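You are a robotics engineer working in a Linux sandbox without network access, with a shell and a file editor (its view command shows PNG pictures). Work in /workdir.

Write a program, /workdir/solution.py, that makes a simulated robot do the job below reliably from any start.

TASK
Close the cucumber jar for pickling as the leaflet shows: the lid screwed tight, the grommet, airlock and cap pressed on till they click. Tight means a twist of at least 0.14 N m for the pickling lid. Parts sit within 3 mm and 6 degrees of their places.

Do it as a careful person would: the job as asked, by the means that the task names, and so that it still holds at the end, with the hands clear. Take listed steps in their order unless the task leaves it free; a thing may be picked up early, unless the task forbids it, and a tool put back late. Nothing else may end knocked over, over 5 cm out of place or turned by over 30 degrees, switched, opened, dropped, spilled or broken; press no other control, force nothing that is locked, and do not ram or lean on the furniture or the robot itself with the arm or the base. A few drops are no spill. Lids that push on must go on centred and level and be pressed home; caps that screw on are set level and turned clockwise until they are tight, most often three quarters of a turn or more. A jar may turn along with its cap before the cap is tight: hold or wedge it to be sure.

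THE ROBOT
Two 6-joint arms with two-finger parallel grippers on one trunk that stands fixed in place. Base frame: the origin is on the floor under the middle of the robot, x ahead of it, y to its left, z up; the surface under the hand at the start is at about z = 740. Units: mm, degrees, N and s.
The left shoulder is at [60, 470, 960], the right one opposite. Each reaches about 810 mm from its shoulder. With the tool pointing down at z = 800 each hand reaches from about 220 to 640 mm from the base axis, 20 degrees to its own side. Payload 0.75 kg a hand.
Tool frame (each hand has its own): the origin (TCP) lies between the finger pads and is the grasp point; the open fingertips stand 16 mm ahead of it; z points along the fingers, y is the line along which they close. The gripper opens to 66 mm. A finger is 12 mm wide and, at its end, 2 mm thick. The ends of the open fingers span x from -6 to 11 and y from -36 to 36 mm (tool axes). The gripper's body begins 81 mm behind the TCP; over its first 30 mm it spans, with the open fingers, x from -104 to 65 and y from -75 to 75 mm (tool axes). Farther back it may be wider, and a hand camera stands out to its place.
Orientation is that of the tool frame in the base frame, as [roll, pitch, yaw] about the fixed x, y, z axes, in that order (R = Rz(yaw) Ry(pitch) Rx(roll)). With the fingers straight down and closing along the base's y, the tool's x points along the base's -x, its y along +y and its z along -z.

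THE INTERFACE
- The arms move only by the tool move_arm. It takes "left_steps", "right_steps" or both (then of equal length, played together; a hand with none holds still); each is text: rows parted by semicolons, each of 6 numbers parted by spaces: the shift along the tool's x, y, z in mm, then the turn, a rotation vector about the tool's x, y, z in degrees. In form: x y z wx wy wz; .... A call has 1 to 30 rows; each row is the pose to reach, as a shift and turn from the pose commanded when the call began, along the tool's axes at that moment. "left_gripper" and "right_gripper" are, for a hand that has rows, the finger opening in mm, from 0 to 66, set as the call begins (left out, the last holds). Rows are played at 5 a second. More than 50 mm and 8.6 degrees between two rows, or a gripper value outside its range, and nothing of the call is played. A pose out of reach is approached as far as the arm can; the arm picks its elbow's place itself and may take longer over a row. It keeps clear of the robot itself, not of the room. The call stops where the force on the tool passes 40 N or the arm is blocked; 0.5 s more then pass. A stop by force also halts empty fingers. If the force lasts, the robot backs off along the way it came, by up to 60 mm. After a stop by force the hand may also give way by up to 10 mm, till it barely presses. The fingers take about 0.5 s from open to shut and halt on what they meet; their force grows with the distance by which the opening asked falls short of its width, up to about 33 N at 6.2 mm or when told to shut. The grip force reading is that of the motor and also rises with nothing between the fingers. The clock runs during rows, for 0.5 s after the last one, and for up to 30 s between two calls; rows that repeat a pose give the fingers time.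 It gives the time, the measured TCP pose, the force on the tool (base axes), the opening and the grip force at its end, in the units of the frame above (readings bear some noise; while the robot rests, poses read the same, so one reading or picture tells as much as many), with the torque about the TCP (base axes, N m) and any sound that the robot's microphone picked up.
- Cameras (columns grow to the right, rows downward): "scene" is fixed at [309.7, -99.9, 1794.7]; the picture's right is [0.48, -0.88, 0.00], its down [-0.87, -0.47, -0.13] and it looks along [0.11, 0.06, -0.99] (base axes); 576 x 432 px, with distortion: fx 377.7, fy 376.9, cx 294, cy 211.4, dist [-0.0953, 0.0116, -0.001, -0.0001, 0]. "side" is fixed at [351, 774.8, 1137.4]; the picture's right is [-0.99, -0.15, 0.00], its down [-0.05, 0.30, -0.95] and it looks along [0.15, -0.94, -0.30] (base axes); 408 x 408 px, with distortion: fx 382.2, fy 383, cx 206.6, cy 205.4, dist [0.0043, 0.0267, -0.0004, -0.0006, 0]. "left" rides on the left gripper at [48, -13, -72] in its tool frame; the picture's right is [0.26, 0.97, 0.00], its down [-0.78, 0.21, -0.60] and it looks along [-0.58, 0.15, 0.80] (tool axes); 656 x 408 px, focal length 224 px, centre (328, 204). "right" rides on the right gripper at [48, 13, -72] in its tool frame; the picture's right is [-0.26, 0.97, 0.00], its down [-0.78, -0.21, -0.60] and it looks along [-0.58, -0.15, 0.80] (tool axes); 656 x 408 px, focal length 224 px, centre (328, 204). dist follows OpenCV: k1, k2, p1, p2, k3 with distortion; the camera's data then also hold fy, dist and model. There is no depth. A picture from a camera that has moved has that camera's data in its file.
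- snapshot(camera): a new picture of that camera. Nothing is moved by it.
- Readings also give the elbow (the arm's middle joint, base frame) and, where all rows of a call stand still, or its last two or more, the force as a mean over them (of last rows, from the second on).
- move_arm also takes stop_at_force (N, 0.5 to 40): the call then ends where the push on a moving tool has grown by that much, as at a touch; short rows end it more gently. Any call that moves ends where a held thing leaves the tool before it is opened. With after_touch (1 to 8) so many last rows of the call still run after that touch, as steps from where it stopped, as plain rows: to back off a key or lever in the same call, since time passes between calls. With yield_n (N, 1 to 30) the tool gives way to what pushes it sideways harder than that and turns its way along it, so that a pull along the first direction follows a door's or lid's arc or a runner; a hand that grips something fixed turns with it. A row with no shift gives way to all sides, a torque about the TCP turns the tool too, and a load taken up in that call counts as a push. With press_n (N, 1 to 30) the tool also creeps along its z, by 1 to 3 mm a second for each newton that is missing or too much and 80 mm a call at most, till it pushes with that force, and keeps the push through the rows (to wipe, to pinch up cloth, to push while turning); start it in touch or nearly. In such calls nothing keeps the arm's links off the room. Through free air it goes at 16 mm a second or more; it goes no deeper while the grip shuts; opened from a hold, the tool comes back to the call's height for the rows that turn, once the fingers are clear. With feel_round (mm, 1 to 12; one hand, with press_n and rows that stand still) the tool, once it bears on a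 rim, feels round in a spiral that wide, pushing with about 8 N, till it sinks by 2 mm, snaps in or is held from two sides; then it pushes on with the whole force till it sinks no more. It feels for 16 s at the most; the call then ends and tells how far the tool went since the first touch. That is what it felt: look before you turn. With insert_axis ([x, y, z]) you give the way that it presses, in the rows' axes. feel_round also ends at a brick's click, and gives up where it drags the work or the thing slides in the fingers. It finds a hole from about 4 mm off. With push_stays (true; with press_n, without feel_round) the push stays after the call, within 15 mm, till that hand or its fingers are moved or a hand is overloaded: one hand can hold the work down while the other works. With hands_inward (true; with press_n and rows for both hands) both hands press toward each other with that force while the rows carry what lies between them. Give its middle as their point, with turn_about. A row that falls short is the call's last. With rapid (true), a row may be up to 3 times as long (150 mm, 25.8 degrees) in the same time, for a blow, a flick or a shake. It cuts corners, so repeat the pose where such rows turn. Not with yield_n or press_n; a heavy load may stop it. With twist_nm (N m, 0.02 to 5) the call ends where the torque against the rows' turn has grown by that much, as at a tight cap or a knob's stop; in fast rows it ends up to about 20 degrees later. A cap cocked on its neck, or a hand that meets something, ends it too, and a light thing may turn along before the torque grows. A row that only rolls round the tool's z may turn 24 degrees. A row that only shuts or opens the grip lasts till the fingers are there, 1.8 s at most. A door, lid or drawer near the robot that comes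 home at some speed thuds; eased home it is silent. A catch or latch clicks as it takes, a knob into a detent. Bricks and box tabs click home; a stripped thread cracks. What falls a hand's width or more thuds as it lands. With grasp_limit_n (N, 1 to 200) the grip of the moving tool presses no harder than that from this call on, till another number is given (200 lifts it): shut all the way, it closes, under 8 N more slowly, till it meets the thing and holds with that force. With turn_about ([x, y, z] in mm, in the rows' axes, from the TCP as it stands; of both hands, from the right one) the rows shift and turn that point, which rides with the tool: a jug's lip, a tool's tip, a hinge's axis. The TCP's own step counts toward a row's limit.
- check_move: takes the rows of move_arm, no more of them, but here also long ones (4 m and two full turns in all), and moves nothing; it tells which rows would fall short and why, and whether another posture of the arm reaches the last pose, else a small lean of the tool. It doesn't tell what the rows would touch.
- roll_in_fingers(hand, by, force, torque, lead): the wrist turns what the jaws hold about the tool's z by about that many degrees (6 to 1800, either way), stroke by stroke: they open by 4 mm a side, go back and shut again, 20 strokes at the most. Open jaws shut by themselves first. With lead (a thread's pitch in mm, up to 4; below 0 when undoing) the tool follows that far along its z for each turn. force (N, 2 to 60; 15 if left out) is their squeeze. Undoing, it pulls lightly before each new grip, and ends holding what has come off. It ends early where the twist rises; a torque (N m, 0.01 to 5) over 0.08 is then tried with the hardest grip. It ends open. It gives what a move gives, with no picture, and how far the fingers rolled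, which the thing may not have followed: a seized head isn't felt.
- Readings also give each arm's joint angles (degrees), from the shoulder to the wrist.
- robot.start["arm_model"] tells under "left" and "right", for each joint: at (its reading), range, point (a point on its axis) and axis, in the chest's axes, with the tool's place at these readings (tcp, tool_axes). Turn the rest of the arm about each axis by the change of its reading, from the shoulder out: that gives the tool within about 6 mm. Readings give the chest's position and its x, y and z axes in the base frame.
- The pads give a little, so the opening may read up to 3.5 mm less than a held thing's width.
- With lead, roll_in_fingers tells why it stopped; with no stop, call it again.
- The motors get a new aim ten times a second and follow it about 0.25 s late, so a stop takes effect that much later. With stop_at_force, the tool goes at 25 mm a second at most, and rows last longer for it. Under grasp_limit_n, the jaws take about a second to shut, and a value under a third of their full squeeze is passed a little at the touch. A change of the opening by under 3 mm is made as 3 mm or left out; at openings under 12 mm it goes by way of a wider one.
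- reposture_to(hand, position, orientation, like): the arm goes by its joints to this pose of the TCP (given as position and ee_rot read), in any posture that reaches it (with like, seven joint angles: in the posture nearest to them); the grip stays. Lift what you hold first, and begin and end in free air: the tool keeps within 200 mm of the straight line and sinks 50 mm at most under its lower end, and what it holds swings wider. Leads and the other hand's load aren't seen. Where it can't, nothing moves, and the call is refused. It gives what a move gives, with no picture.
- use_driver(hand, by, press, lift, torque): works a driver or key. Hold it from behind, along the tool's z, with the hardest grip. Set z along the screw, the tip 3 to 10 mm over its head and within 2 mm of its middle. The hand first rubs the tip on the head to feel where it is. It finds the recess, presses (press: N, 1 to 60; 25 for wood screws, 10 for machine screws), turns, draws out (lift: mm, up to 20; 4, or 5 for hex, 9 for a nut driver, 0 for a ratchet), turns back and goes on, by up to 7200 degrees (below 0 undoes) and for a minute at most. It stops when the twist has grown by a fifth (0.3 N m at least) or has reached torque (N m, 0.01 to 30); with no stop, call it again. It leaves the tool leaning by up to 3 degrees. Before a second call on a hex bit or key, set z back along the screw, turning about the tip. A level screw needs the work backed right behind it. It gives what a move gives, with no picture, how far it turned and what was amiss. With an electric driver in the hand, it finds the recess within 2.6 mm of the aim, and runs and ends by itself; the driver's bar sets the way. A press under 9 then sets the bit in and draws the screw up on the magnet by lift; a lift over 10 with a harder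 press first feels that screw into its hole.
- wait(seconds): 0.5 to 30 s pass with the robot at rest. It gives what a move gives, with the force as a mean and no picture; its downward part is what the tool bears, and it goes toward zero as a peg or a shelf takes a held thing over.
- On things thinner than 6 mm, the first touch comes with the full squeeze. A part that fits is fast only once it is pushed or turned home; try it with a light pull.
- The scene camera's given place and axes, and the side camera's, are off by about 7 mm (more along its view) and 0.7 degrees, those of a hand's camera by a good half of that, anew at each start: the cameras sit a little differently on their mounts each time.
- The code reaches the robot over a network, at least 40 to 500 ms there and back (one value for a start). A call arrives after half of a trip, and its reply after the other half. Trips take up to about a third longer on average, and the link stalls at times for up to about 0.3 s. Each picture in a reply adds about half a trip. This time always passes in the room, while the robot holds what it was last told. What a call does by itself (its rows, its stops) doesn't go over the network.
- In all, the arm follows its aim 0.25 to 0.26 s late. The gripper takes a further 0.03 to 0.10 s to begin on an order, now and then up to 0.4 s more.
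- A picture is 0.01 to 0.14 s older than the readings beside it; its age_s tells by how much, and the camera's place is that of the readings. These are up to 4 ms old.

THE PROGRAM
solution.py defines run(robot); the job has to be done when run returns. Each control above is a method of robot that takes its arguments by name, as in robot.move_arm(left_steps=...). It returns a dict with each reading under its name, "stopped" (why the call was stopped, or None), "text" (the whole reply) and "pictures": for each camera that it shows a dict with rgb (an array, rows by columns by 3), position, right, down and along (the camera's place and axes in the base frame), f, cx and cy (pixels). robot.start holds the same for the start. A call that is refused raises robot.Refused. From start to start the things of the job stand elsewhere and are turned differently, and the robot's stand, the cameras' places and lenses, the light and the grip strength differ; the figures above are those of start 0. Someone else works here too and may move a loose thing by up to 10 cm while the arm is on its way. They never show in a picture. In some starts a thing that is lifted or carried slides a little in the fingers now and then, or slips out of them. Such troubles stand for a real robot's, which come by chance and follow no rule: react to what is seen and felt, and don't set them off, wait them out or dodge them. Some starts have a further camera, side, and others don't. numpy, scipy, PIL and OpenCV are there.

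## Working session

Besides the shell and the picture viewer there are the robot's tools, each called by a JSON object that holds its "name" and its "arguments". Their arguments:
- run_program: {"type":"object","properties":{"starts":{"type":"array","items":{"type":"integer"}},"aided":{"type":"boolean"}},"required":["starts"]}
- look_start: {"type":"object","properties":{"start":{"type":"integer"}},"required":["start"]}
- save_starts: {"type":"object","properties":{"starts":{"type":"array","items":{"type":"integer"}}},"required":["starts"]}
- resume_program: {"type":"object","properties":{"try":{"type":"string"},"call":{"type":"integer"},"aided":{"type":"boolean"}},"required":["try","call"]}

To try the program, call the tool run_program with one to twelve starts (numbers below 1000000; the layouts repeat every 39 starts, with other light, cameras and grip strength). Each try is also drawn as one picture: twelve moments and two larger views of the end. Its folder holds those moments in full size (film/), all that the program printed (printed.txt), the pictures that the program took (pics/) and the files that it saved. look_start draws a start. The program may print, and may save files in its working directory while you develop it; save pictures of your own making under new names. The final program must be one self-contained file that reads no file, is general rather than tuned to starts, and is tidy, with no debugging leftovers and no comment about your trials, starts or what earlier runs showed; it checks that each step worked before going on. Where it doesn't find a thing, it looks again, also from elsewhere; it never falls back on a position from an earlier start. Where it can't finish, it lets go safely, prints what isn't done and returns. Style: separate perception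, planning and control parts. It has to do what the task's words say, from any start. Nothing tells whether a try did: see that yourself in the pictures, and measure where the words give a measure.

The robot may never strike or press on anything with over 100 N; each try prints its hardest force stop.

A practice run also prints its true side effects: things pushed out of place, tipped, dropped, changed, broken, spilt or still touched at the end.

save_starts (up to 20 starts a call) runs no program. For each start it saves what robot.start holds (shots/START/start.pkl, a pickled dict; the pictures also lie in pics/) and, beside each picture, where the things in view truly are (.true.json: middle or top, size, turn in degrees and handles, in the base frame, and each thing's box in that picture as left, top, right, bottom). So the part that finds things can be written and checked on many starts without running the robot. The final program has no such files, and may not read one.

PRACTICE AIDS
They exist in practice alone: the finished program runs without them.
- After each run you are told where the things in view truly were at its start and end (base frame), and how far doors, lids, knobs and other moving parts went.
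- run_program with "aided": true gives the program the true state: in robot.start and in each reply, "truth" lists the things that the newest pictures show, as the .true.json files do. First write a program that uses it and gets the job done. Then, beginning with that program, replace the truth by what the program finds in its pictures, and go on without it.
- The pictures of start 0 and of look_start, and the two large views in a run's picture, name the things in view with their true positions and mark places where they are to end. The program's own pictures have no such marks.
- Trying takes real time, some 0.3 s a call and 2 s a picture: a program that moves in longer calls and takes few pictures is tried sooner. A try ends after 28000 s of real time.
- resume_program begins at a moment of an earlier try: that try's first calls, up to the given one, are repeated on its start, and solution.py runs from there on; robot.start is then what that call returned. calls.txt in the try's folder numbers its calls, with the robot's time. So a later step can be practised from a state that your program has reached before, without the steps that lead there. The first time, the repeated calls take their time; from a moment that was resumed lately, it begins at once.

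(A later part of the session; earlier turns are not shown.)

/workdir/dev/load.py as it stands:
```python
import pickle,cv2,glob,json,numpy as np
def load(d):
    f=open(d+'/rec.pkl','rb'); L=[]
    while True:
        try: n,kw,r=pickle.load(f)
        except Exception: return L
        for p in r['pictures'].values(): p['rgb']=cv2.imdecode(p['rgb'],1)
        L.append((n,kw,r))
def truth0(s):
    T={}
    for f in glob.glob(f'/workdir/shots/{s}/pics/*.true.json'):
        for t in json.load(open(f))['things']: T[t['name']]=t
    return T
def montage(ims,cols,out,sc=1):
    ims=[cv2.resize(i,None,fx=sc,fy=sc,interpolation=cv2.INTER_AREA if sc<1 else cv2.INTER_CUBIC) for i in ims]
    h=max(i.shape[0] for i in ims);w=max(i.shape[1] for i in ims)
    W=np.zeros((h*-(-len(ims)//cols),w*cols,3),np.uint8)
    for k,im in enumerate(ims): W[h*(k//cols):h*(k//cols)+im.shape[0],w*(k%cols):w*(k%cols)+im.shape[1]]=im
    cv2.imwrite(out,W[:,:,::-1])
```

```bash
cd /workdir; grep -n "PICK weight" -A22 runs/019_start4/log.txt | cut -c1-190; ls runs/019_start4 | grep -v "^p[0-9]"; cat > /tmp/a.py <<'E'
import sys; sys.path.insert(0,'dev')
from load import *
import glob,os
for d in sorted(glob.glob('runs/*')):
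    if not os.path.exists(d+'/rec.pkl'): continue
    L=load(d); last={}
    for i,(n,kw,r) in enumerate(L):
        for t in r.get('truth') or []:
            c=np.array(t['centre'])
            if t['name'] in last and c[2]<830 and last[t['name']][1][2]<830 and abs(c[2]-last[t['name']][1][2])<2 and np.linalg.norm(c-last[t['name']][1])>6:
                print(d,t['name'],last[t['name']],i,c,t['yaw'])
            last[t['name']]=(i,c,t['yaw'])
E
python3 /tmp/a.py
```

```text
52: 44  53.8 PICK weight left tilt 24 head 230 cost 3.2 [281.35 246.01 756.85]
53- 45  58.2   mv r 14 p [ 303.6 -540.7 1110.1] lead [-3.6  0.7 -0.1] F [2.3 0.  0.8] [ 0.   -0.05 -0.03] g 25.6 0.0  
54- 46  62.5   mv l 18 p [255.6 253.3 824.4] lead [-2.4 -0.2 -3.3] F [ 0.6 -0.5 -0.1] [-0.01  0.05  0.  ] g 37.0 0.0  
55- 47  62.5     fit p47 weight 0.89/0.93/0.98 d [ 1.4  0.6 -0.1] 0.0 deg foot [282.8 246.6 739.9] 
56- 47  62.5     fit p47 weight 0.88/0.93/0.98 d [0.5 0.5 0.4] 0.0 deg foot [282.4 246.8 740.4] 
57- 48  64.3   mv l 3 p [276.9 254.  820.4] lead [ 2.7 -0.6  0.2] F [-2.4  0.8  1.1] [ 0.01 -0.08  0.01] g 37.0 0.2  
58- 49  65.6   mv l 3 p [278.8 254.  771.6] lead [-4.2  1.4 -4.2] F [-0.3  0.2  2.2] [ 0.03  0.03 -0.04] g 37.0 0.1  
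59- 50  66.7   mv l 2 p [277.7 253.6 766.5] lead [-4.1  2.3 -4.3] F [1.1 0.  2.3] [0.03 0.07 0.04] g 37.0 0.0  
60- 51  68.2   mv l 4 p [277.3 253.7 766.6] lead [ 0.4 -0.1 -0.1] F [ 0.65 -0.77 -1.46] [0.08 0.03 0.  ] g 0.0 25.4  
61- 52  69.5   mv l 3 p [279.8 252.  822.4] lead [ 3.3 -0.7  3. ] F [-0.7 -0.4 -1.6] [-0.03 -0.06  0.01] g 0.0 25.3  
62- 53  69.5     fit p53 weight 0.16/0.46/0.00 d [0.9 1.  1.2] 1.2 deg foot [283.6 246.  798.4] BAD
63- 53  69.5 held [-0.02 -0.1   0.13] [-0.41  0.   -0.91]
64- 54  73.8   mv l 16 p [ 273.1 -127.2 1031.9] lead [ 0.8 -1.8 -7.1] F [-1.9  5.  -1. ] [ 0.07  0.04 -0.06] g 0.0 26.3  
65- 55  73.8     fit p55 jar 0.69/0.66/0.46 d [-3.   2.9 -0.7] 0.0 deg foot [348.1 -91.6 738.7] 
66- 55  73.8     fit p55 jar 0.81/0.69/0.43 d [ 0.9 -1.2 -0.3] 0.0 deg foot [349.  -92.8 738.3] 
67- 55  73.8     fit p55 weight 0.15/0.45/0.00 d [0.3 0.9 1.2] 0.7 deg foot [ 274.9 -117.2  999.3] BAD
68- 56  76.1   mv l 5 p [345.8 -99.6 954.5] lead [ 0.5 -0.8  5.3] F [ 3.6 -5.9  0.8] [0.06 0.02 0.02] g 0.0 25.5  
69- 57  77.1   mv l 2 p [344.  -99.4 941.4] lead [2.4 0.4 5. ] F [ 1.7 -4.6 -0.8] [-0.01 -0.04  0.04] g 0.0 26.2  
70- 58  78.2   mv l 2 p [ 345.  -100.5  941.3] lead [2.9 1.5 3.5] F [ 3.2 -5.  -0.4] [ 0.05  0.05 -0.04] g 0.0 26.1  
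71- 58  78.2     off [-0.6 -0.2 44.5]
72- 59  79.3   mv l 2 p [ 346.4 -101.2  940.2] lead [1.9 2.5 1.2] F [ 2.9 -5.5  0.3] [ 0.1   0.04 -0.07] g 0.0 25.5  
73- 59  79.3     off [ 1.2 -1.1 43.3]
74- 60  80.5   mv l 2 p [ 346.  -100.2  939.4] lead [1.  2.6 1.2] F [ 3.1 -5.9  0.2] [-0.01 -0.05  0.01] g 0.0 25.9  
calls.txt
ck_airlock.pkl
ck_cap.pkl
ck_end.pkl
ck_float.pkl
ck_grommet.pkl
ck_lid.pkl
ck_press.pkl
ck_weight.pkl
film
film.png
log.txt
pics
printed.txt
rec.pkl
solution.py
runs/011_start2 pinwheel (10, array([380., 706., 755.]), -100.0) 10 [300. 706. 755.] 11.0
runs/011_start2 pinwheel (10, array([300., 706., 755.]), 11.0) 10 [460. 706. 755.] 8.0
runs/011_start2 pinwheel (10, array([460., 706., 755.]), 8.0) 11 [380. 706. 755.] -100.0
runs/011_start2 pinwheel (11, array([380., 706., 755.]), -100.0) 11 [300. 706. 755.] 11.0
runs/011_start2 pinwheel (11, array([300., 706., 755.]), 11.0) 11 [460. 706. 755.] 8.0
runs/011_start2 pinwheel (11, array([460., 706., 755.]), 8.0) 12 [380. 706. 755.] -100.0
runs/011_start2 pinwheel (12, array([380., 706., 755.]), -100.0) 12 [300. 706. 755.] 11.0
runs/011_start2 pinwheel (12, array([300., 706., 755.]), 11.0) 12 [460. 706. 755.] 8.0
runs/011_start2 pinwheel (12, array([460., 706., 755.]), 8.0) 16 [300. 706. 755.] 11.0
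runs/011_start2 pinwheel (16, array([300., 706., 755.]), 11.0) 16 [380. 706. 755.] -100.0
runs/011_start2 pinwheel (16, array([380., 706., 755.]), -100.0) 17 [300. 706. 755.] 11.0
runs/011_start2 pinwheel (17, array([300., 706., 755.]), 11.0) 17 [380. 706. 755.] -100.0
runs/011_start2 pinwheel (17, array([380., 706., 755.]), -100.0) 18 [300. 706. 755.] 11.0
runs/011_start2 pinwheel (18, array([300., 706., 755.]), 11.0) 18 [380. 706. 755.] -100.0
runs/011_start2 pinwheel (18, array([380., 706., 755.]), -100.0) 19 [300. 706. 755.] 11.0
runs/011_start2 pinwheel (19, array([300., 706., 755.]), 11.0) 19 [380. 706. 755.] -100.0
runs/012_start16 pinwheel (97, array([330., 806., 755.]), -100.0) 97 [250. 806. 755.] 11.0
runs/012_start16 pinwheel (97, array([250., 806., 755.]), 11.0) 98 [330. 806. 755.] -100.0
runs/012_start16 pinwheel (98, array([330., 806., 755.]), -100.0) 98 [250. 806. 755.] 11.0
runs/012_start16 pinwheel (98, array([250., 806., 755.]), 11.0) 99 [330. 806. 755.] -100.0
runs/012_start16 pinwheel (99, array([330., 806., 755.]), -100.0) 99 [250. 806. 755.] 11.0
runs/012_start16 pinwheel (99, array([250., 806., 755.]), 11.0) 100 [330. 806. 755.] -100.0
runs/012_start16 pinwheel (100, array([330., 806., 755.]), -100.0) 100 [250. 806. 755.] 11.0
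runs/012_start16 pinwheel (100, array([250., 806., 755.]), 11.0) 101 [330. 806. 755.] -100.0
runs/012_start16 pinwheel (101, array([330., 806., 755.]), -100.0) 101 [250. 806. 755.] 11.0
runs/012_start16 pinwheel (101, array([250., 806., 755.]), 11.0) 102 [330. 806. 755.] -100.0
runs/012_start16 pinwheel (102, array([330., 806., 755.]), -100.0) 102 [250. 806. 755.] 11.0
runs/012_start16 pinwheel (102, array([250., 806., 755.]), 11.0) 103 [330. 806. 755.] -100.0
runs/012_start16 pinwheel (103, array([330., 806., 755.]), -100.0) 103 [250. 806. 755.] 11.0
runs/012_start16 pinwheel (103, array([250., 806., 755.]), 11.0) 104 [330. 806. 755.] -100.0
runs/012_start16 pinwheel (104, array([330., 806., 755.]), -100.0) 104 [250. 806. 755.] 11.0
runs/014_start16 pinwheel (0, array([330., 806., 755.]), -100.0) 0 [250. 806. 755.] 11.0
runs/014_start16 pinwheel (0, array([250., 806., 755.]), 11.0) 1 [330. 806. 755.] -100.0
runs/014_start16 pinwheel (1, array([330., 806., 755.]), -100.0) 1 [250. 806. 755.] 11.0
runs/014_start16 pinwheel (1, array([250., 806., 755.]), 11.0) 2 [330. 806. 755.] -100.0
runs/014_start16 pinwheel (2, array([330., 806., 755.]), -100.0) 2 [250. 806. 755.] 11.0
runs/014_start16 pinwheel (2, array([250., 806., 755.]), 11.0) 3 [330. 806. 755.] -100.0
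runs/014_start16 pinwheel (3, array([330., 806., 755.]), -100.0) 3 [250. 806. 755.] 11.0
runs/014_start16 pinwheel (3, array([250., 806., 755.]), 11.0) 4 [330. 806. 755.] -100.0
runs/014_start16 pinwheel (4, array([330., 806., 755.]), -100.0) 4 [250. 806. 755.] 11.0
runs/014_start16 pinwheel (4, array([250., 806., 755.]), 11.0) 5 [330. 806. 755.] -100.0
runs/014_start16 pinwheel (5, array([330., 806., 755.]), -100.0) 5 [250. 806. 755.] 11.0
runs/014_start16 pinwheel (5, array([250., 806., 755.]), 11.0) 6 [330. 806. 755.] -100.0
runs/014_start16 pinwheel (6, array([330., 806., 755.]), -100.0) 6 [250. 806. 755.] 11.0
runs/014_start16 pinwheel (6, array([250., 806., 755.]), 11.0) 7 [330. 806. 755.] -100.0
runs/014_start16 pinwheel (7, array([330., 806., 755.]), -100.0) 7 [250. 806. 755.] 11.0
runs/014_start16 pinwheel (7, array([250., 806., 755.]), 11.0) 8 [330. 806. 755.] -100.0
runs/014_start16 pinwheel (8, array([330., 806., 755.]), -100.0) 8 [250. 806. 755.] 11.0
runs/014_start16 pinwheel (8, array([250., 806., 755.]), 11.0) 9 [330. 806. 755.] -100.0
runs/014_start16 pinwheel (9, array([330., 806., 755.]), -100.0) 9 [250. 806. 755.] 11.0
runs/014_start16 pinwheel (9, array([250., 806., 755.]), 11.0) 10 [330. 806. 755.] -100.0
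runs/014_start16 pinwheel (10, array([330., 806., 755.]), -100.0) 10 [250. 806. 755.] 11.0
runs/014_start16 pinwheel (10, array([250., 806., 755.]), 11.0) 11 [330. 806. 755.] -100.0
runs/014_start16 pinwheel (11, array([330., 806., 755.]), -100.0) 11 [250. 806. 755.] 11.0
runs/014_start16 pinwheel (11, array([250., 806., 755.]), 11.0) 12 [330. 806. 755.] -100.0
runs/014_start16 pinwheel (12, array([330., 806., 755.]), -100.0) 12 [250. 806. 755.] 11.0
runs/014_start16 pinwheel (12, array([250., 806., 755.]), 11.0) 13 [330. 806. 755.] -100.0
runs/014_start16 pinwheel (13, array([330., 806., 755.]), -100.0) 13 [250. 806. 755.] 11.0
runs/014_start16 pinwheel (13, array([250., 806., 755.]), 11.0) 14 [330. 806. 755.] -100.0
runs/014_start16 pinwheel (14, array([330., 806., 755.]), -100.0) 14 [250. 806. 755.] 11.0
runs/014_start16 pinwheel (14, array([250., 806., 755.]), 11.0) 15 [330. 806. 755.] -100.0
runs/014_start16 pinwheel (15, array([330., 806., 755.]), -100.0) 15 [250. 806. 755.] 11.0
runs/014_start16 pinwheel (15, array([250., 806., 755.]), 11.0) 16 [330. 806. 755.] -100.0
runs/014_start16 pinwheel (16, array([330., 806., 755.]), -100.0) 16 [250. 806. 755.] 11.0
runs/014_start16 pinwheel (16, array([250., 806., 755.]), 11.0) 17 [330. 806. 755.] -100.0
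runs/014_start16 pinwheel (17, array([330., 806., 755.]), -100.0) 17 [250. 806. 755.] 11.0
runs/014_start16 pinwheel (17, array([250., 806., 755.]), 11.0) 18 [330. 806. 755.] -100.0
runs/014_start16 pinwheel (18, array([330., 806., 755.]), -100.0) 18 [250. 806. 755.] 11.0
runs/014_start16 pinwheel (18, array([250., 806., 755.]), 11.0) 19 [330. 806. 755.] -100.0
runs/014_start16 pinwheel (19, array([330., 806., 755.]), -100.0) 19 [250. 806. 755.] 11.0
runs/014_start16 pinwheel (19, array([250., 806., 755.]), 11.0) 20 [330. 806. 755.] -100.0
runs/014_start16 pinwheel (20, array([330., 806., 755.]), -100.0) 20 [250. 806. 755.] 11.0
runs/014_start16 pinwheel (20, array([250., 806., 755.]), 11.0) 21 [330. 806. 755.] -100.0
runs/014_start16 pinwheel (21, array([330., 806., 755.]), -100.0) 21 [250. 806. 755.] 11.0
runs/014_start16 pinwheel (21, array([250., 806., 755.]), 11.0) 22 [330. 806. 755.] -100.0
runs/014_start16 pinwheel (22, array([330., 806., 755.]), -100.0) 22 [250. 806. 755.] 11.0
runs/014_start16 pinwheel (22, array([250., 806., 755.]), 11.0) 23 [330. 806. 755.] -100.0
runs/014_start16 pinwheel (23, array([330., 806., 755.]), -100.0) 23 [250. 806. 755.] 11.0
runs/014_start16 pinwheel (23, array([250., 806., 755.]), 11.0) 24 [330. 806. 755.] -100.0
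runs/014_start16 pinwheel (24, array([330., 806., 755.]), -100.0) 24 [250. 806. 755.] 11.0
runs/014_start16 pinwheel (24, array([250., 806., 755.]), 11.0) 25 [330. 806. 755.] -100.0
runs/014_start16 pinwheel (25, array([330., 806., 755.]), -100.0) 25 [250. 806. 755.] 11.0
runs/014_start16 pinwheel (25, array([250., 806., 755.]), 11.0) 26 [330. 806. 755.] -100.0
runs/014_start16 pinwheel (26, array([330., 806., 755.]), -100.0) 26 [250. 806. 755.] 11.0
runs/014_start16 pinwheel (26, array([250., 806., 755.]), 11.0) 27 [330. 806. 755.] -100.0
runs/014_start16 pinwheel (27, array([330., 806., 755.]), -100.0) 27 [250. 806. 755.] 11.0
runs/014_start16 pinwheel (27, array([250., 806., 755.]), 11.0) 28 [330. 806. 755.] -100.0
runs/014_start16 pinwheel (28, array([330., 806., 755.]), -100.0) 28 [250. 806. 755.] 11.0
runs/014_start16 pinwheel (28, array([250., 806., 755.]), 11.0) 29 [330. 806. 755.] -100.0
runs/014_start16 pinwheel (29, array([330., 806., 755.]), -100.0) 29 [250. 806. 755.] 11.0
runs/014_start16 pinwheel (29, array([250., 806., 755.]), 11.0) 30 [330. 806. 755.] -100.0
runs/014_start16 pinwheel (30, array([330., 806., 755.]), -100.0) 30 [250. 806. 755.] 11.0
runs/014_start16 pinwheel (30, array([250., 806., 755.]), 11.0) 31 [330. 806. 755.] -100.0
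runs/014_start16 pinwheel (31, array([330., 806., 755.]), -100.0) 31 [250. 806. 755.] 11.0
runs/014_start16 pinwheel (31, array([250., 806., 755.]), 11.0) 32 [330. 806. 755.] -100.0
runs/014_start16 pinwheel (32, array([330., 806., 755.]), -100.0) 32 [250. 806. 755.] 11.0
runs/014_start16 pinwheel (32, array([250., 806., 755.]), 11.0) 33 [330. 806. 755.] -100.0
runs/014_start16 pinwheel (33, array([330., 806., 755.]), -100.0) 33 [250. 806. 755.] 11.0
runs/014_start16 pinwheel (33, array([250., 806., 755.]), 11.0) 34 [330. 806. 755.] -100.0
runs/014_start16 pinwheel (34, array([330., 806., 755.]), -100.0) 34 [250. 806. 755.] 11.0
runs/014_start16 pinwheel (34, array([250., 806., 755.]), 11.0) 35 [330. 806. 755.] -100.0
runs/014_start16 pinwheel (35, array([330., 806., 755.]), -100.0) 35 [250. 806. 755.] 11.0
runs/014_start16 pinwheel (35, array([250., 806., 755.]), 11.0) 36 [330. 806. 755.] -100.0
runs/014_start16 pinwheel (36, array([330., 806., 755.]), -100.0) 36 [250. 806. 755.] 11.0
runs/014_start16 pinwheel (36, array([250., 806., 755.]), 11.0) 37 [330. 806. 755.] -100.0
runs/014_start16 pinwheel (37, array([330., 806., 755.]), -100.0) 37 [250. 806. 755.] 11.0
runs/014_start16 pinwheel (37, array([250., 806., 755.]), 11.0) 38 [330. 806. 755.] -100.0
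runs/014_start16 pinwheel (38, array([330., 806., 755.]), -100.0) 38 [250. 806. 755.] 11.0
runs/014_start16 pinwheel (38, array([250., 806., 755.]), 11.0) 39 [330. 806. 755.] -100.0
runs/014_start16 pinwheel (39, array([330., 806., 755.]), -100.0) 39 [250. 806. 755.] 11.0
runs/014_start16 pinwheel (39, array([250., 806., 755.]), 11.0) 40 [330. 806. 755.] -100.0
runs/014_start16 pinwheel (40, array([330., 806., 755.]), -100.0) 40 [250. 806. 755.] 11.0
runs/014_start16 pinwheel (40, array([250., 806., 755.]), 11.0) 41 [330. 806. 755.] -100.0
runs/014_start16 pinwheel (41, array([330., 806., 755.]), -100.0) 41 [250. 806. 755.] 11.0
runs/014_start16 pinwheel (41, array([250., 806., 755.]), 11.0) 42 [330. 806. 755.] -100.0
runs/014_start16 pinwheel (42, array([330., 806., 755.]), -100.0) 42 [250. 806. 755.] 11.0
runs/014_start16 pinwheel (42, array([250., 806., 755.]), 11.0) 43 [330. 806. 755.] -100.0
runs/014_start16 pinwheel (43, array([330., 806., 755.]), -100.0) 43 [250. 806. 755.] 11.0
runs/014_start16 pinwheel (43, array([250., 806., 755.]), 11.0) 44 [330. 806. 755.] -100.0
runs/014_start16 pinwheel (44, array([330., 806., 755.]), -100.0) 44 [250. 806. 755.] 11.0
runs/014_start16 pinwheel (44, array([250., 806., 755.]), 11.0) 45 [330. 806. 755.] -100.0
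runs/014_start16 pinwheel (45, array([330., 806., 755.]), -100.0) 45 [250. 806. 755.] 11.0
runs/014_start16 pinwheel (45, array([250., 806., 755.]), 11.0) 46 [330. 806. 755.] -100.0
runs/014_start16 pinwheel (46, array([330., 806., 755.]), -100.0) 46 [250. 806. 755.] 11.0
runs/014_start16 pinwheel (46, array([250., 806., 755.]), 11.0) 47 [330. 806. 755.] -100.0
runs/014_start16 pinwheel (47, array([330., 806., 755.]), -100.0) 47 [250. 806. 755.] 11.0
runs/014_start16 pinwheel (47, array([250., 806., 755.]), 11.0) 48 [330. 806. 755.] -100.0
runs/014_start16 pinwheel (48, array([330., 806., 755.]), -100.0) 48 [250. 806. 755.] 11.0
runs/014_start16 pinwheel (48, array([250., 806., 755.]), 11.0) 49 [330. 806. 755.] -100.0
runs/014_start16 pinwheel (49, array([330., 806., 755.]), -100.0) 49 [250. 806. 755.] 11.0
runs/014_start16 pinwheel (49, array([250., 806., 755.]), 11.0) 50 [330. 806. 755.] -100.0
runs/014_start16 pinwheel (50, array([330., 806., 755.]), -100.0) 50 [250. 806. 755.] 11.0
runs/015_start16 pinwheel (0, array([330., 806., 755.]), -100.0) 0 [250. 806. 755.] 11.0
runs/015_start16 pinwheel (0, array([250., 806., 755.]), 11.0) 1 [330. 806. 755.] -100.0
runs/015_start16 pinwheel (1, array([330., 806., 755.]), -100.0) 1 [250. 806. 755.] 11.0
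runs/015_start16 pinwheel (1, array([250., 806., 755.]), 11.0) 2 [330. 806. 755.] -100.0
runs/015_start16 pinwheel (2, array([330., 806., 755.]), -100.0) 2 [250. 806. 755.] 11.0
runs/015_start16 pinwheel (2, array([250., 806., 755.]), 11.0) 3 [330. 806. 755.] -100.0
< truncated lines 178-2293 >
...84. 755.] 94.0
runs/019_start4 pinwheel (233, array([380., 784., 755.]), 94.0) 234 [300. 706. 755.] 11.0
runs/019_start4 pinwheel (234, array([300., 706., 755.]), 11.0) 234 [380. 706. 755.] -100.0
runs/019_start4 pinwheel (234, array([380., 706., 755.]), -100.0) 234 [460. 706. 755.] 8.0
runs/019_start4 pinwheel (234, array([460., 706., 755.]), 8.0) 234 [300. 784. 755.] -45.0
runs/019_start4 pinwheel (234, array([300., 784., 755.]), -45.0) 234 [380. 784. 755.] 94.0
runs/019_start4 pinwheel (234, array([380., 784., 755.]), 94.0) 235 [300. 706. 755.] 11.0
runs/019_start4 pinwheel (235, array([300., 706., 755.]), 11.0) 235 [380. 706. 755.] -100.0
runs/019_start4 pinwheel (235, array([380., 706., 755.]), -100.0) 235 [460. 706. 755.] 8.0
runs/019_start4 pinwheel (235, array([460., 706., 755.]), 8.0) 235 [300. 784. 755.] -45.0
runs/019_start4 pinwheel (235, array([300., 784., 755.]), -45.0) 235 [380. 784. 755.] 94.0
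runs/019_start4 pinwheel (235, array([380., 784., 755.]), 94.0) 236 [300. 706. 755.] 11.0
runs/019_start4 pinwheel (236, array([300., 706., 755.]), 11.0) 236 [380. 706. 755.] -100.0
runs/019_start4 pinwheel (236, array([380., 706., 755.]), -100.0) 236 [460. 706. 755.] 8.0
runs/019_start4 pinwheel (236, array([460., 706., 755.]), 8.0) 236 [300. 784. 755.] -45.0
runs/019_start4 pinwheel (236, array([300., 784., 755.]), -45.0) 236 [380. 784. 755.] 94.0
runs/019_start4 pinwheel (236, array([380., 784., 755.]), 94.0) 237 [300. 706. 755.] 11.0
runs/019_start4 pinwheel (237, array([300., 706., 755.]), 11.0) 237 [380. 706. 755.] -100.0
runs/019_start4 pinwheel (237, array([380., 706., 755.]), -100.0) 237 [460. 706. 755.] 8.0
runs/019_start4 pinwheel (237, array([460., 706., 755.]), 8.0) 237 [300. 784. 755.] -45.0
runs/019_start4 pinwheel (237, array([300., 784., 755.]), -45.0) 237 [380. 784. 755.] 94.0
runs/019_start4 pinwheel (237, array([380., 784., 755.]), 94.0) 238 [300. 706. 755.] 11.0
runs/019_start4 pinwheel (238, array([300., 706., 755.]), 11.0) 238 [380. 706. 755.] -100.0
runs/019_start4 pinwheel (238, array([380., 706., 755.]), -100.0) 238 [460. 706. 755.] 8.0
runs/019_start4 pinwheel (238, array([460., 706., 755.]), 8.0) 238 [300. 784. 755.] -45.0
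runs/019_start4 pinwheel (238, array([300., 784., 755.]), -45.0) 238 [380. 784. 755.] 94.0
runs/019_start4 pinwheel (238, array([380., 784., 755.]), 94.0) 239 [300. 706. 755.] 11.0
runs/019_start4 pinwheel (239, array([300., 706., 755.]), 11.0) 239 [380. 706. 755.] -100.0
runs/019_start4 pinwheel (239, array([380., 706., 755.]), -100.0) 239 [460. 706. 755.] 8.0
runs/019_start4 pinwheel (239, array([460., 706., 755.]), 8.0) 239 [300. 784. 755.] -45.0
runs/019_start4 pinwheel (239, array([300., 784., 755.]), -45.0) 239 [380. 784. 755.] 94.0
runs/019_start4 pinwheel (239, array([380., 784., 755.]), 94.0) 240 [300. 706. 755.] 11.0
runs/019_start4 pinwheel (240, array([300., 706., 755.]), 11.0) 240 [380. 706. 755.] -100.0
runs/019_start4 pinwheel (240, array([380., 706., 755.]), -100.0) 240 [460. 706. 755.] 8.0
runs/019_start4 pinwheel (240, array([460., 706., 755.]), 8.0) 240 [300. 784. 755.] -45.0
runs/019_start4 pinwheel (240, array([300., 784., 755.]), -45.0) 240 [380. 784. 755.] 94.0
runs/019_start4 pinwheel (240, array([380., 784., 755.]), 94.0) 241 [300. 706. 755.] 11.0
runs/019_start4 pinwheel (241, array([300., 706., 755.]), 11.0) 241 [380. 706. 755.] -100.0
runs/019_start4 pinwheel (241, array([380., 706., 755.]), -100.0) 241 [460. 706. 755.] 8.0
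runs/019_start4 pinwheel (241, array([460., 706., 755.]), 8.0) 241 [300. 784. 755.] -45.0
runs/019_start4 pinwheel (241, array([300., 784., 755.]), -45.0) 241 [380. 784. 755.] 94.0
runs/019_start4 pinwheel (241, array([380., 784., 755.]), 94.0) 242 [300. 706. 755.] 11.0
runs/019_start4 pinwheel (242, array([300., 706., 755.]), 11.0) 242 [380. 706. 755.] -100.0
runs/019_start4 pinwheel (242, array([380., 706., 755.]), -100.0) 242 [460. 706. 755.] 8.0
runs/019_start4 pinwheel (242, array([460., 706., 755.]), 8.0) 242 [300. 784. 755.] -45.0
runs/019_start4 pinwheel (242, array([300., 784., 755.]), -45.0) 242 [380. 784. 755.] 94.0
runs/019_start4 pinwheel (242, array([380., 784., 755.]), 94.0) 243 [300. 706. 755.] 11.0
runs/019_start4 pinwheel (243, array([300., 706., 755.]), 11.0) 243 [380. 706. 755.] -100.0
runs/019_start4 pinwheel (243, array([380., 706., 755.]), -100.0) 243 [460. 706. 755.] 8.0
runs/019_start4 pinwheel (243, array([460., 706., 755.]), 8.0) 243 [300. 784. 755.] -45.0
runs/019_start4 pinwheel (243, array([300., 784., 755.]), -45.0) 243 [380. 784. 755.] 94.0
runs/019_start4 pinwheel (243, array([380., 784., 755.]), 94.0) 244 [300. 706. 755.] 11.0
runs/019_start4 pinwheel (244, array([300., 706., 755.]), 11.0) 244 [380. 706. 755.] -100.0
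runs/019_start4 pinwheel (244, array([380., 706., 755.]), -100.0) 244 [460. 706. 755.] 8.0
runs/019_start4 pinwheel (244, array([460., 706., 755.]), 8.0) 244 [300. 784. 755.] -45.0
runs/019_start4 pinwheel (244, array([300., 784., 755.]), -45.0) 244 [380. 784. 755.] 94.0
runs/019_start4 pinwheel (244, array([380., 784., 755.]), 94.0) 245 [300. 706. 755.] 11.0
runs/019_start4 pinwheel (245, array([300., 706., 755.]), 11.0) 245 [380. 706. 755.] -100.0
runs/019_start4 pinwheel (245, array([380., 706., 755.]), -100.0) 245 [460. 706. 755.] 8.0
runs/019_start4 pinwheel (245, array([460., 706., 755.]), 8.0) 245 [300. 784. 755.] -45.0
runs/019_start4 pinwheel (245, array([300., 784., 755.]), -45.0) 245 [380. 784. 755.] 94.0
runs/019_start4 pinwheel (245, array([380., 784., 755.]), 94.0) 246 [300. 706. 755.] 11.0
runs/019_start4 pinwheel (246, array([300., 706., 755.]), 11.0) 246 [380. 706. 755.] -100.0
runs/019_start4 pinwheel (246, array([380., 706., 755.]), -100.0) 246 [460. 706. 755.] 8.0
runs/019_start4 pinwheel (246, array([460., 706., 755.]), 8.0) 246 [300. 784. 755.] -45.0
runs/019_start4 pinwheel (246, array([300., 784., 755.]), -45.0) 246 [380. 784. 755.] 94.0
runs/019_start4 pinwheel (246, array([380., 784., 755.]), 94.0) 247 [300. 706. 755.] 11.0
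runs/019_start4 pinwheel (247, array([300., 706., 755.]), 11.0) 247 [380. 706. 755.] -100.0
runs/019_start4 pinwheel (247, array([380., 706., 755.]), -100.0) 247 [460. 706. 755.] 8.0
runs/019_start4 pinwheel (247, array([460., 706., 755.]), 8.0) 247 [300. 784. 755.] -45.0
runs/019_start4 pinwheel (247, array([300., 784., 755.]), -45.0) 247 [380. 784. 755.] 94.0
runs/019_start4 pinwheel (247, array([380., 784., 755.]), 94.0) 248 [300. 706. 755.] 11.0
runs/019_start4 pinwheel (248, array([300., 706., 755.]), 11.0) 248 [380. 706. 755.] -100.0
runs/019_start4 pinwheel (248, array([380., 706., 755.]), -100.0) 248 [460. 706. 755.] 8.0
runs/019_start4 pinwheel (248, array([460., 706., 755.]), 8.0) 248 [300. 784. 755.] -45.0
runs/019_start4 pinwheel (248, array([300., 784., 755.]), -45.0) 248 [380. 784. 755.] 94.0
runs/019_start4 pinwheel (248, array([380., 784., 755.]), 94.0) 249 [300. 706. 755.] 11.0
runs/019_start4 pinwheel (249, array([300., 706., 755.]), 11.0) 249 [380. 706. 755.] -100.0
runs/019_start4 pinwheel (249, array([380., 706., 755.]), -100.0) 249 [460. 706. 755.] 8.0
runs/019_start4 pinwheel (249, array([460., 706., 755.]), 8.0) 249 [300. 784. 755.] -45.0
runs/019_start4 pinwheel (249, array([300., 784., 755.]), -45.0) 249 [380. 784. 755.] 94.0
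runs/019_start4 pinwheel (249, array([380., 784., 755.]), 94.0) 250 [300. 706. 755.] 11.0
runs/019_start4 pinwheel (250, array([300., 706., 755.]), 11.0) 250 [380. 706. 755.] -100.0
runs/019_start4 pinwheel (250, array([380., 706., 755.]), -100.0) 250 [460. 706. 755.] 8.0
runs/019_start4 pinwheel (250, array([460., 706., 755.]), 8.0) 250 [300. 784. 755.] -45.0
runs/019_start4 pinwheel (250, array([300., 784., 755.]), -45.0) 250 [380. 784. 755.] 94.0
runs/019_start4 pinwheel (250, array([380., 784., 755.]), 94.0) 251 [300. 706. 755.] 11.0
runs/019_start4 pinwheel (251, array([300., 706., 755.]), 11.0) 251 [380. 706. 755.] -100.0
runs/019_start4 pinwheel (251, array([380., 706., 755.]), -100.0) 251 [460. 706. 755.] 8.0
runs/019_start4 pinwheel (251, array([460., 706., 755.]), 8.0) 251 [300. 784. 755.] -45.0
runs/019_start4 pinwheel (251, array([300., 784., 755.]), -45.0) 251 [380. 784. 755.] 94.0
runs/019_start4 pinwheel (251, array([380., 784., 755.]), 94.0) 252 [300. 706. 755.] 11.0
runs/019_start4 pinwheel (252, array([300., 706., 755.]), 11.0) 252 [380. 706. 755.] -100.0
runs/019_start4 pinwheel (252, array([380., 706., 755.]), -100.0) 252 [460. 706. 755.] 8.0
runs/019_start4 pinwheel (252, array([460., 706., 755.]), 8.0) 252 [300. 784. 755.] -45.0
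runs/019_start4 pinwheel (252, array([300., 784., 755.]), -45.0) 252 [380. 784. 755.] 94.0
runs/019_start4 pinwheel (252, array([380., 784., 755.]), 94.0) 253 [300. 706. 755.] 11.0
runs/019_start4 pinwheel (253, array([300., 706., 755.]), 11.0) 253 [380. 706. 755.] -100.0
runs/019_start4 pinwheel (253, array([380., 706., 755.]), -100.0) 253 [460. 706. 755.] 8.0
runs/019_start4 pinwheel (253, array([460., 706., 755.]), 8.0) 253 [300. 784. 755.] -45.0
runs/019_start4 pinwheel (253, array([300., 784., 755.]), -45.0) 253 [380. 784. 755.] 94.0
runs/019_start4 pinwheel (253, array([380., 784., 755.]), 94.0) 254 [300. 706. 755.] 11.0
runs/019_start4 pinwheel (254, array([300., 706., 755.]), 11.0) 254 [380. 706. 755.] -100.0
runs/019_start4 pinwheel (254, array([380., 706., 755.]), -100.0) 254 [460. 706. 755.] 8.0
runs/019_start4 pinwheel (254, array([460., 706., 755.]), 8.0) 254 [300. 784. 755.] -45.0
runs/019_start4 pinwheel (254, array([300., 784., 755.]), -45.0) 254 [380. 784. 755.] 94.0
runs/019_start4 pinwheel (254, array([380., 784., 755.]), 94.0) 255 [300. 706. 755.] 11.0
runs/019_start4 pinwheel (255, array([300., 706., 755.]), 11.0) 255 [380. 706. 755.] -100.0
runs/019_start4 pinwheel (255, array([380., 706., 755.]), -100.0) 255 [460. 706. 755.] 8.0
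runs/019_start4 pinwheel (255, array([460., 706., 755.]), 8.0) 255 [300. 784. 755.] -45.0
runs/019_start4 pinwheel (255, array([300., 784., 755.]), -45.0) 255 [380. 784. 755.] 94.0
runs/019_start4 pinwheel (255, array([380., 784., 755.]), 94.0) 256 [300. 706. 755.] 11.0
runs/019_start4 pinwheel (256, array([300., 706., 755.]), 11.0) 256 [380. 706. 755.] -100.0
runs/019_start4 pinwheel (256, array([380., 706., 755.]), -100.0) 256 [460. 706. 755.] 8.0
runs/019_start4 pinwheel (256, array([460., 706., 755.]), 8.0) 256 [300. 784. 755.] -45.0
runs/019_start4 pinwheel (256, array([300., 784., 755.]), -45.0) 256 [380. 784. 755.] 94.0
runs/019_start4 pinwheel (256, array([380., 784., 755.]), 94.0) 257 [300. 706. 755.] 11.0
runs/019_start4 pinwheel (257, array([300., 706., 755.]), 11.0) 257 [380. 706. 755.] -100.0
runs/019_start4 pinwheel (257, array([380., 706., 755.]), -100.0) 257 [460. 706. 755.] 8.0
runs/019_start4 pinwheel (257, array([460., 706., 755.]), 8.0) 257 [300. 784. 755.] -45.0
runs/019_start4 pinwheel (257, array([300., 784., 755.]), -45.0) 257 [380. 784. 755.] 94.0
runs/019_start4 pinwheel (257, array([380., 784., 755.]), 94.0) 258 [300. 706. 755.] 11.0
runs/019_start4 pinwheel (258, array([300., 706., 755.]), 11.0) 258 [380. 706. 755.] -100.0
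runs/019_start4 pinwheel (258, array([380., 706., 755.]), -100.0) 258 [460. 706. 755.] 8.0
runs/019_start4 pinwheel (258, array([460., 706., 755.]), 8.0) 258 [300. 784. 755.] -45.0
runs/019_start4 pinwheel (258, array([300., 784., 755.]), -45.0) 258 [380. 784. 755.] 94.0
runs/019_start4 pinwheel (258, array([380., 784., 755.]), 94.0) 259 [300. 706. 755.] 11.0
runs/019_start4 pinwheel (259, array([300., 706., 755.]), 11.0) 259 [380. 706. 755.] -100.0
runs/019_start4 pinwheel (259, array([380., 706., 755.]), -100.0) 259 [460. 706. 755.] 8.0
runs/019_start4 pinwheel (259, array([460., 706., 755.]), 8.0) 259 [300. 784. 755.] -45.0
runs/019_start4 pinwheel (259, array([300., 784., 755.]), -45.0) 259 [380. 784. 755.] 94.0
runs/019_start4 pinwheel (259, array([380., 784., 755.]), 94.0) 260 [300. 706. 755.] 11.0
runs/019_start4 pinwheel (260, array([300., 706., 755.]), 11.0) 260 [380. 706. 755.] -100.0
runs/019_start4 pinwheel (260, array([380., 706., 755.]), -100.0) 260 [460. 706. 755.] 8.0
runs/019_start4 pinwheel (260, array([460., 706., 755.]), 8.0) 260 [300. 784. 755.] -45.0
runs/019_start4 pinwheel (260, array([300., 784., 755.]), -45.0) 260 [380. 784. 755.] 94.0
runs/019_start4 pinwheel (260, array([380., 784., 755.]), 94.0) 261 [300. 706. 755.] 11.0
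runs/019_start4 pinwheel (261, array([300., 706., 755.]), 11.0) 261 [380. 706. 755.] -100.0
runs/019_start4 pinwheel (261, array([380., 706., 755.]), -100.0) 261 [460. 706. 755.] 8.0
runs/019_start4 pinwheel (261, array([460., 706., 755.]), 8.0) 261 [300. 784. 755.] -45.0
runs/019_start4 pinwheel (261, array([300., 784., 755.]), -45.0) 261 [380. 784. 755.] 94.0
runs/019_start4 pinwheel (261, array([380., 784., 755.]), 94.0) 262 [300. 706. 755.] 11.0
runs/019_start4 pinwheel (262, array([300., 706., 755.]), 11.0) 262 [380. 706. 755.] -100.0
runs/019_start4 pinwheel (262, array([380., 706., 755.]), -100.0) 262 [460. 706. 755.] 8.0
runs/019_start4 pinwheel (262, array([460., 706., 755.]), 8.0) 262 [300. 784. 755.] -45.0
runs/019_start4 pinwheel (262, array([300., 784., 755.]), -45.0) 262 [380. 784. 755.] 94.0
runs/019_start4 pinwheel (262, array([380., 784., 755.]), 94.0) 263 [300. 706. 755.] 11.0
runs/019_start4 pinwheel (263, array([300., 706., 755.]), 11.0) 263 [380. 706. 755.] -100.0
runs/019_start4 pinwheel (263, array([380., 706., 755.]), -100.0) 263 [460. 706. 755.] 8.0
runs/019_start4 pinwheel (263, array([460., 706., 755.]), 8.0) 263 [300. 784. 755.] -45.0
runs/019_start4 pinwheel (263, array([300., 784., 755.]), -45.0) 263 [380. 784. 755.] 94.0
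runs/019_start4 pinwheel (263, array([380., 784., 755.]), 94.0) 264 [300. 706. 755.] 11.0
runs/019_start4 pinwheel (264, array([300., 706., 755.]), 11.0) 264 [380. 706. 755.] -100.0
runs/019_start4 pinwheel (264, array([380., 706., 755.]), -100.0) 264 [460. 706. 755.] 8.0
runs/019_start4 pinwheel (264, array([460., 706., 755.]), 8.0) 264 [300. 784. 755.] -45.0
runs/019_start4 pinwheel (264, array([300., 784., 755.]), -45.0) 264 [380. 784. 755.] 94.0
runs/019_start4 pinwheel (264, array([380., 784., 755.]), 94.0) 265 [300. 706. 755.] 11.0
runs/019_start4 pinwheel (265, array([300., 706., 755.]), 11.0) 265 [380. 706. 755.] -100.0
runs/019_start4 pinwheel (265, array([380., 706., 755.]), -100.0) 265 [460. 706. 755.] 8.0
runs/019_start4 pinwheel (265, array([460., 706., 755.]), 8.0) 265 [300. 784. 755.] -45.0
runs/019_start4 pinwheel (265, array([300., 784., 755.]), -45.0) 265 [380. 784. 755.] 94.0
runs/019_start4 pinwheel (265, array([380., 784., 755.]), 94.0) 266 [300. 706. 755.] 11.0
runs/019_start4 pinwheel (266, array([300., 706., 755.]), 11.0) 266 [380. 706. 755.] -100.0
runs/019_start4 pinwheel (266, array([380., 706., 755.]), -100.0) 266 [460. 706. 755.] 8.0
runs/019_start4 pinwheel (266, array([460., 706., 755.]), 8.0) 266 [300. 784. 755.] -45.0
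runs/019_start4 pinwheel (266, array([300., 784., 755.]), -45.0) 266 [380. 784. 755.] 94.0
```

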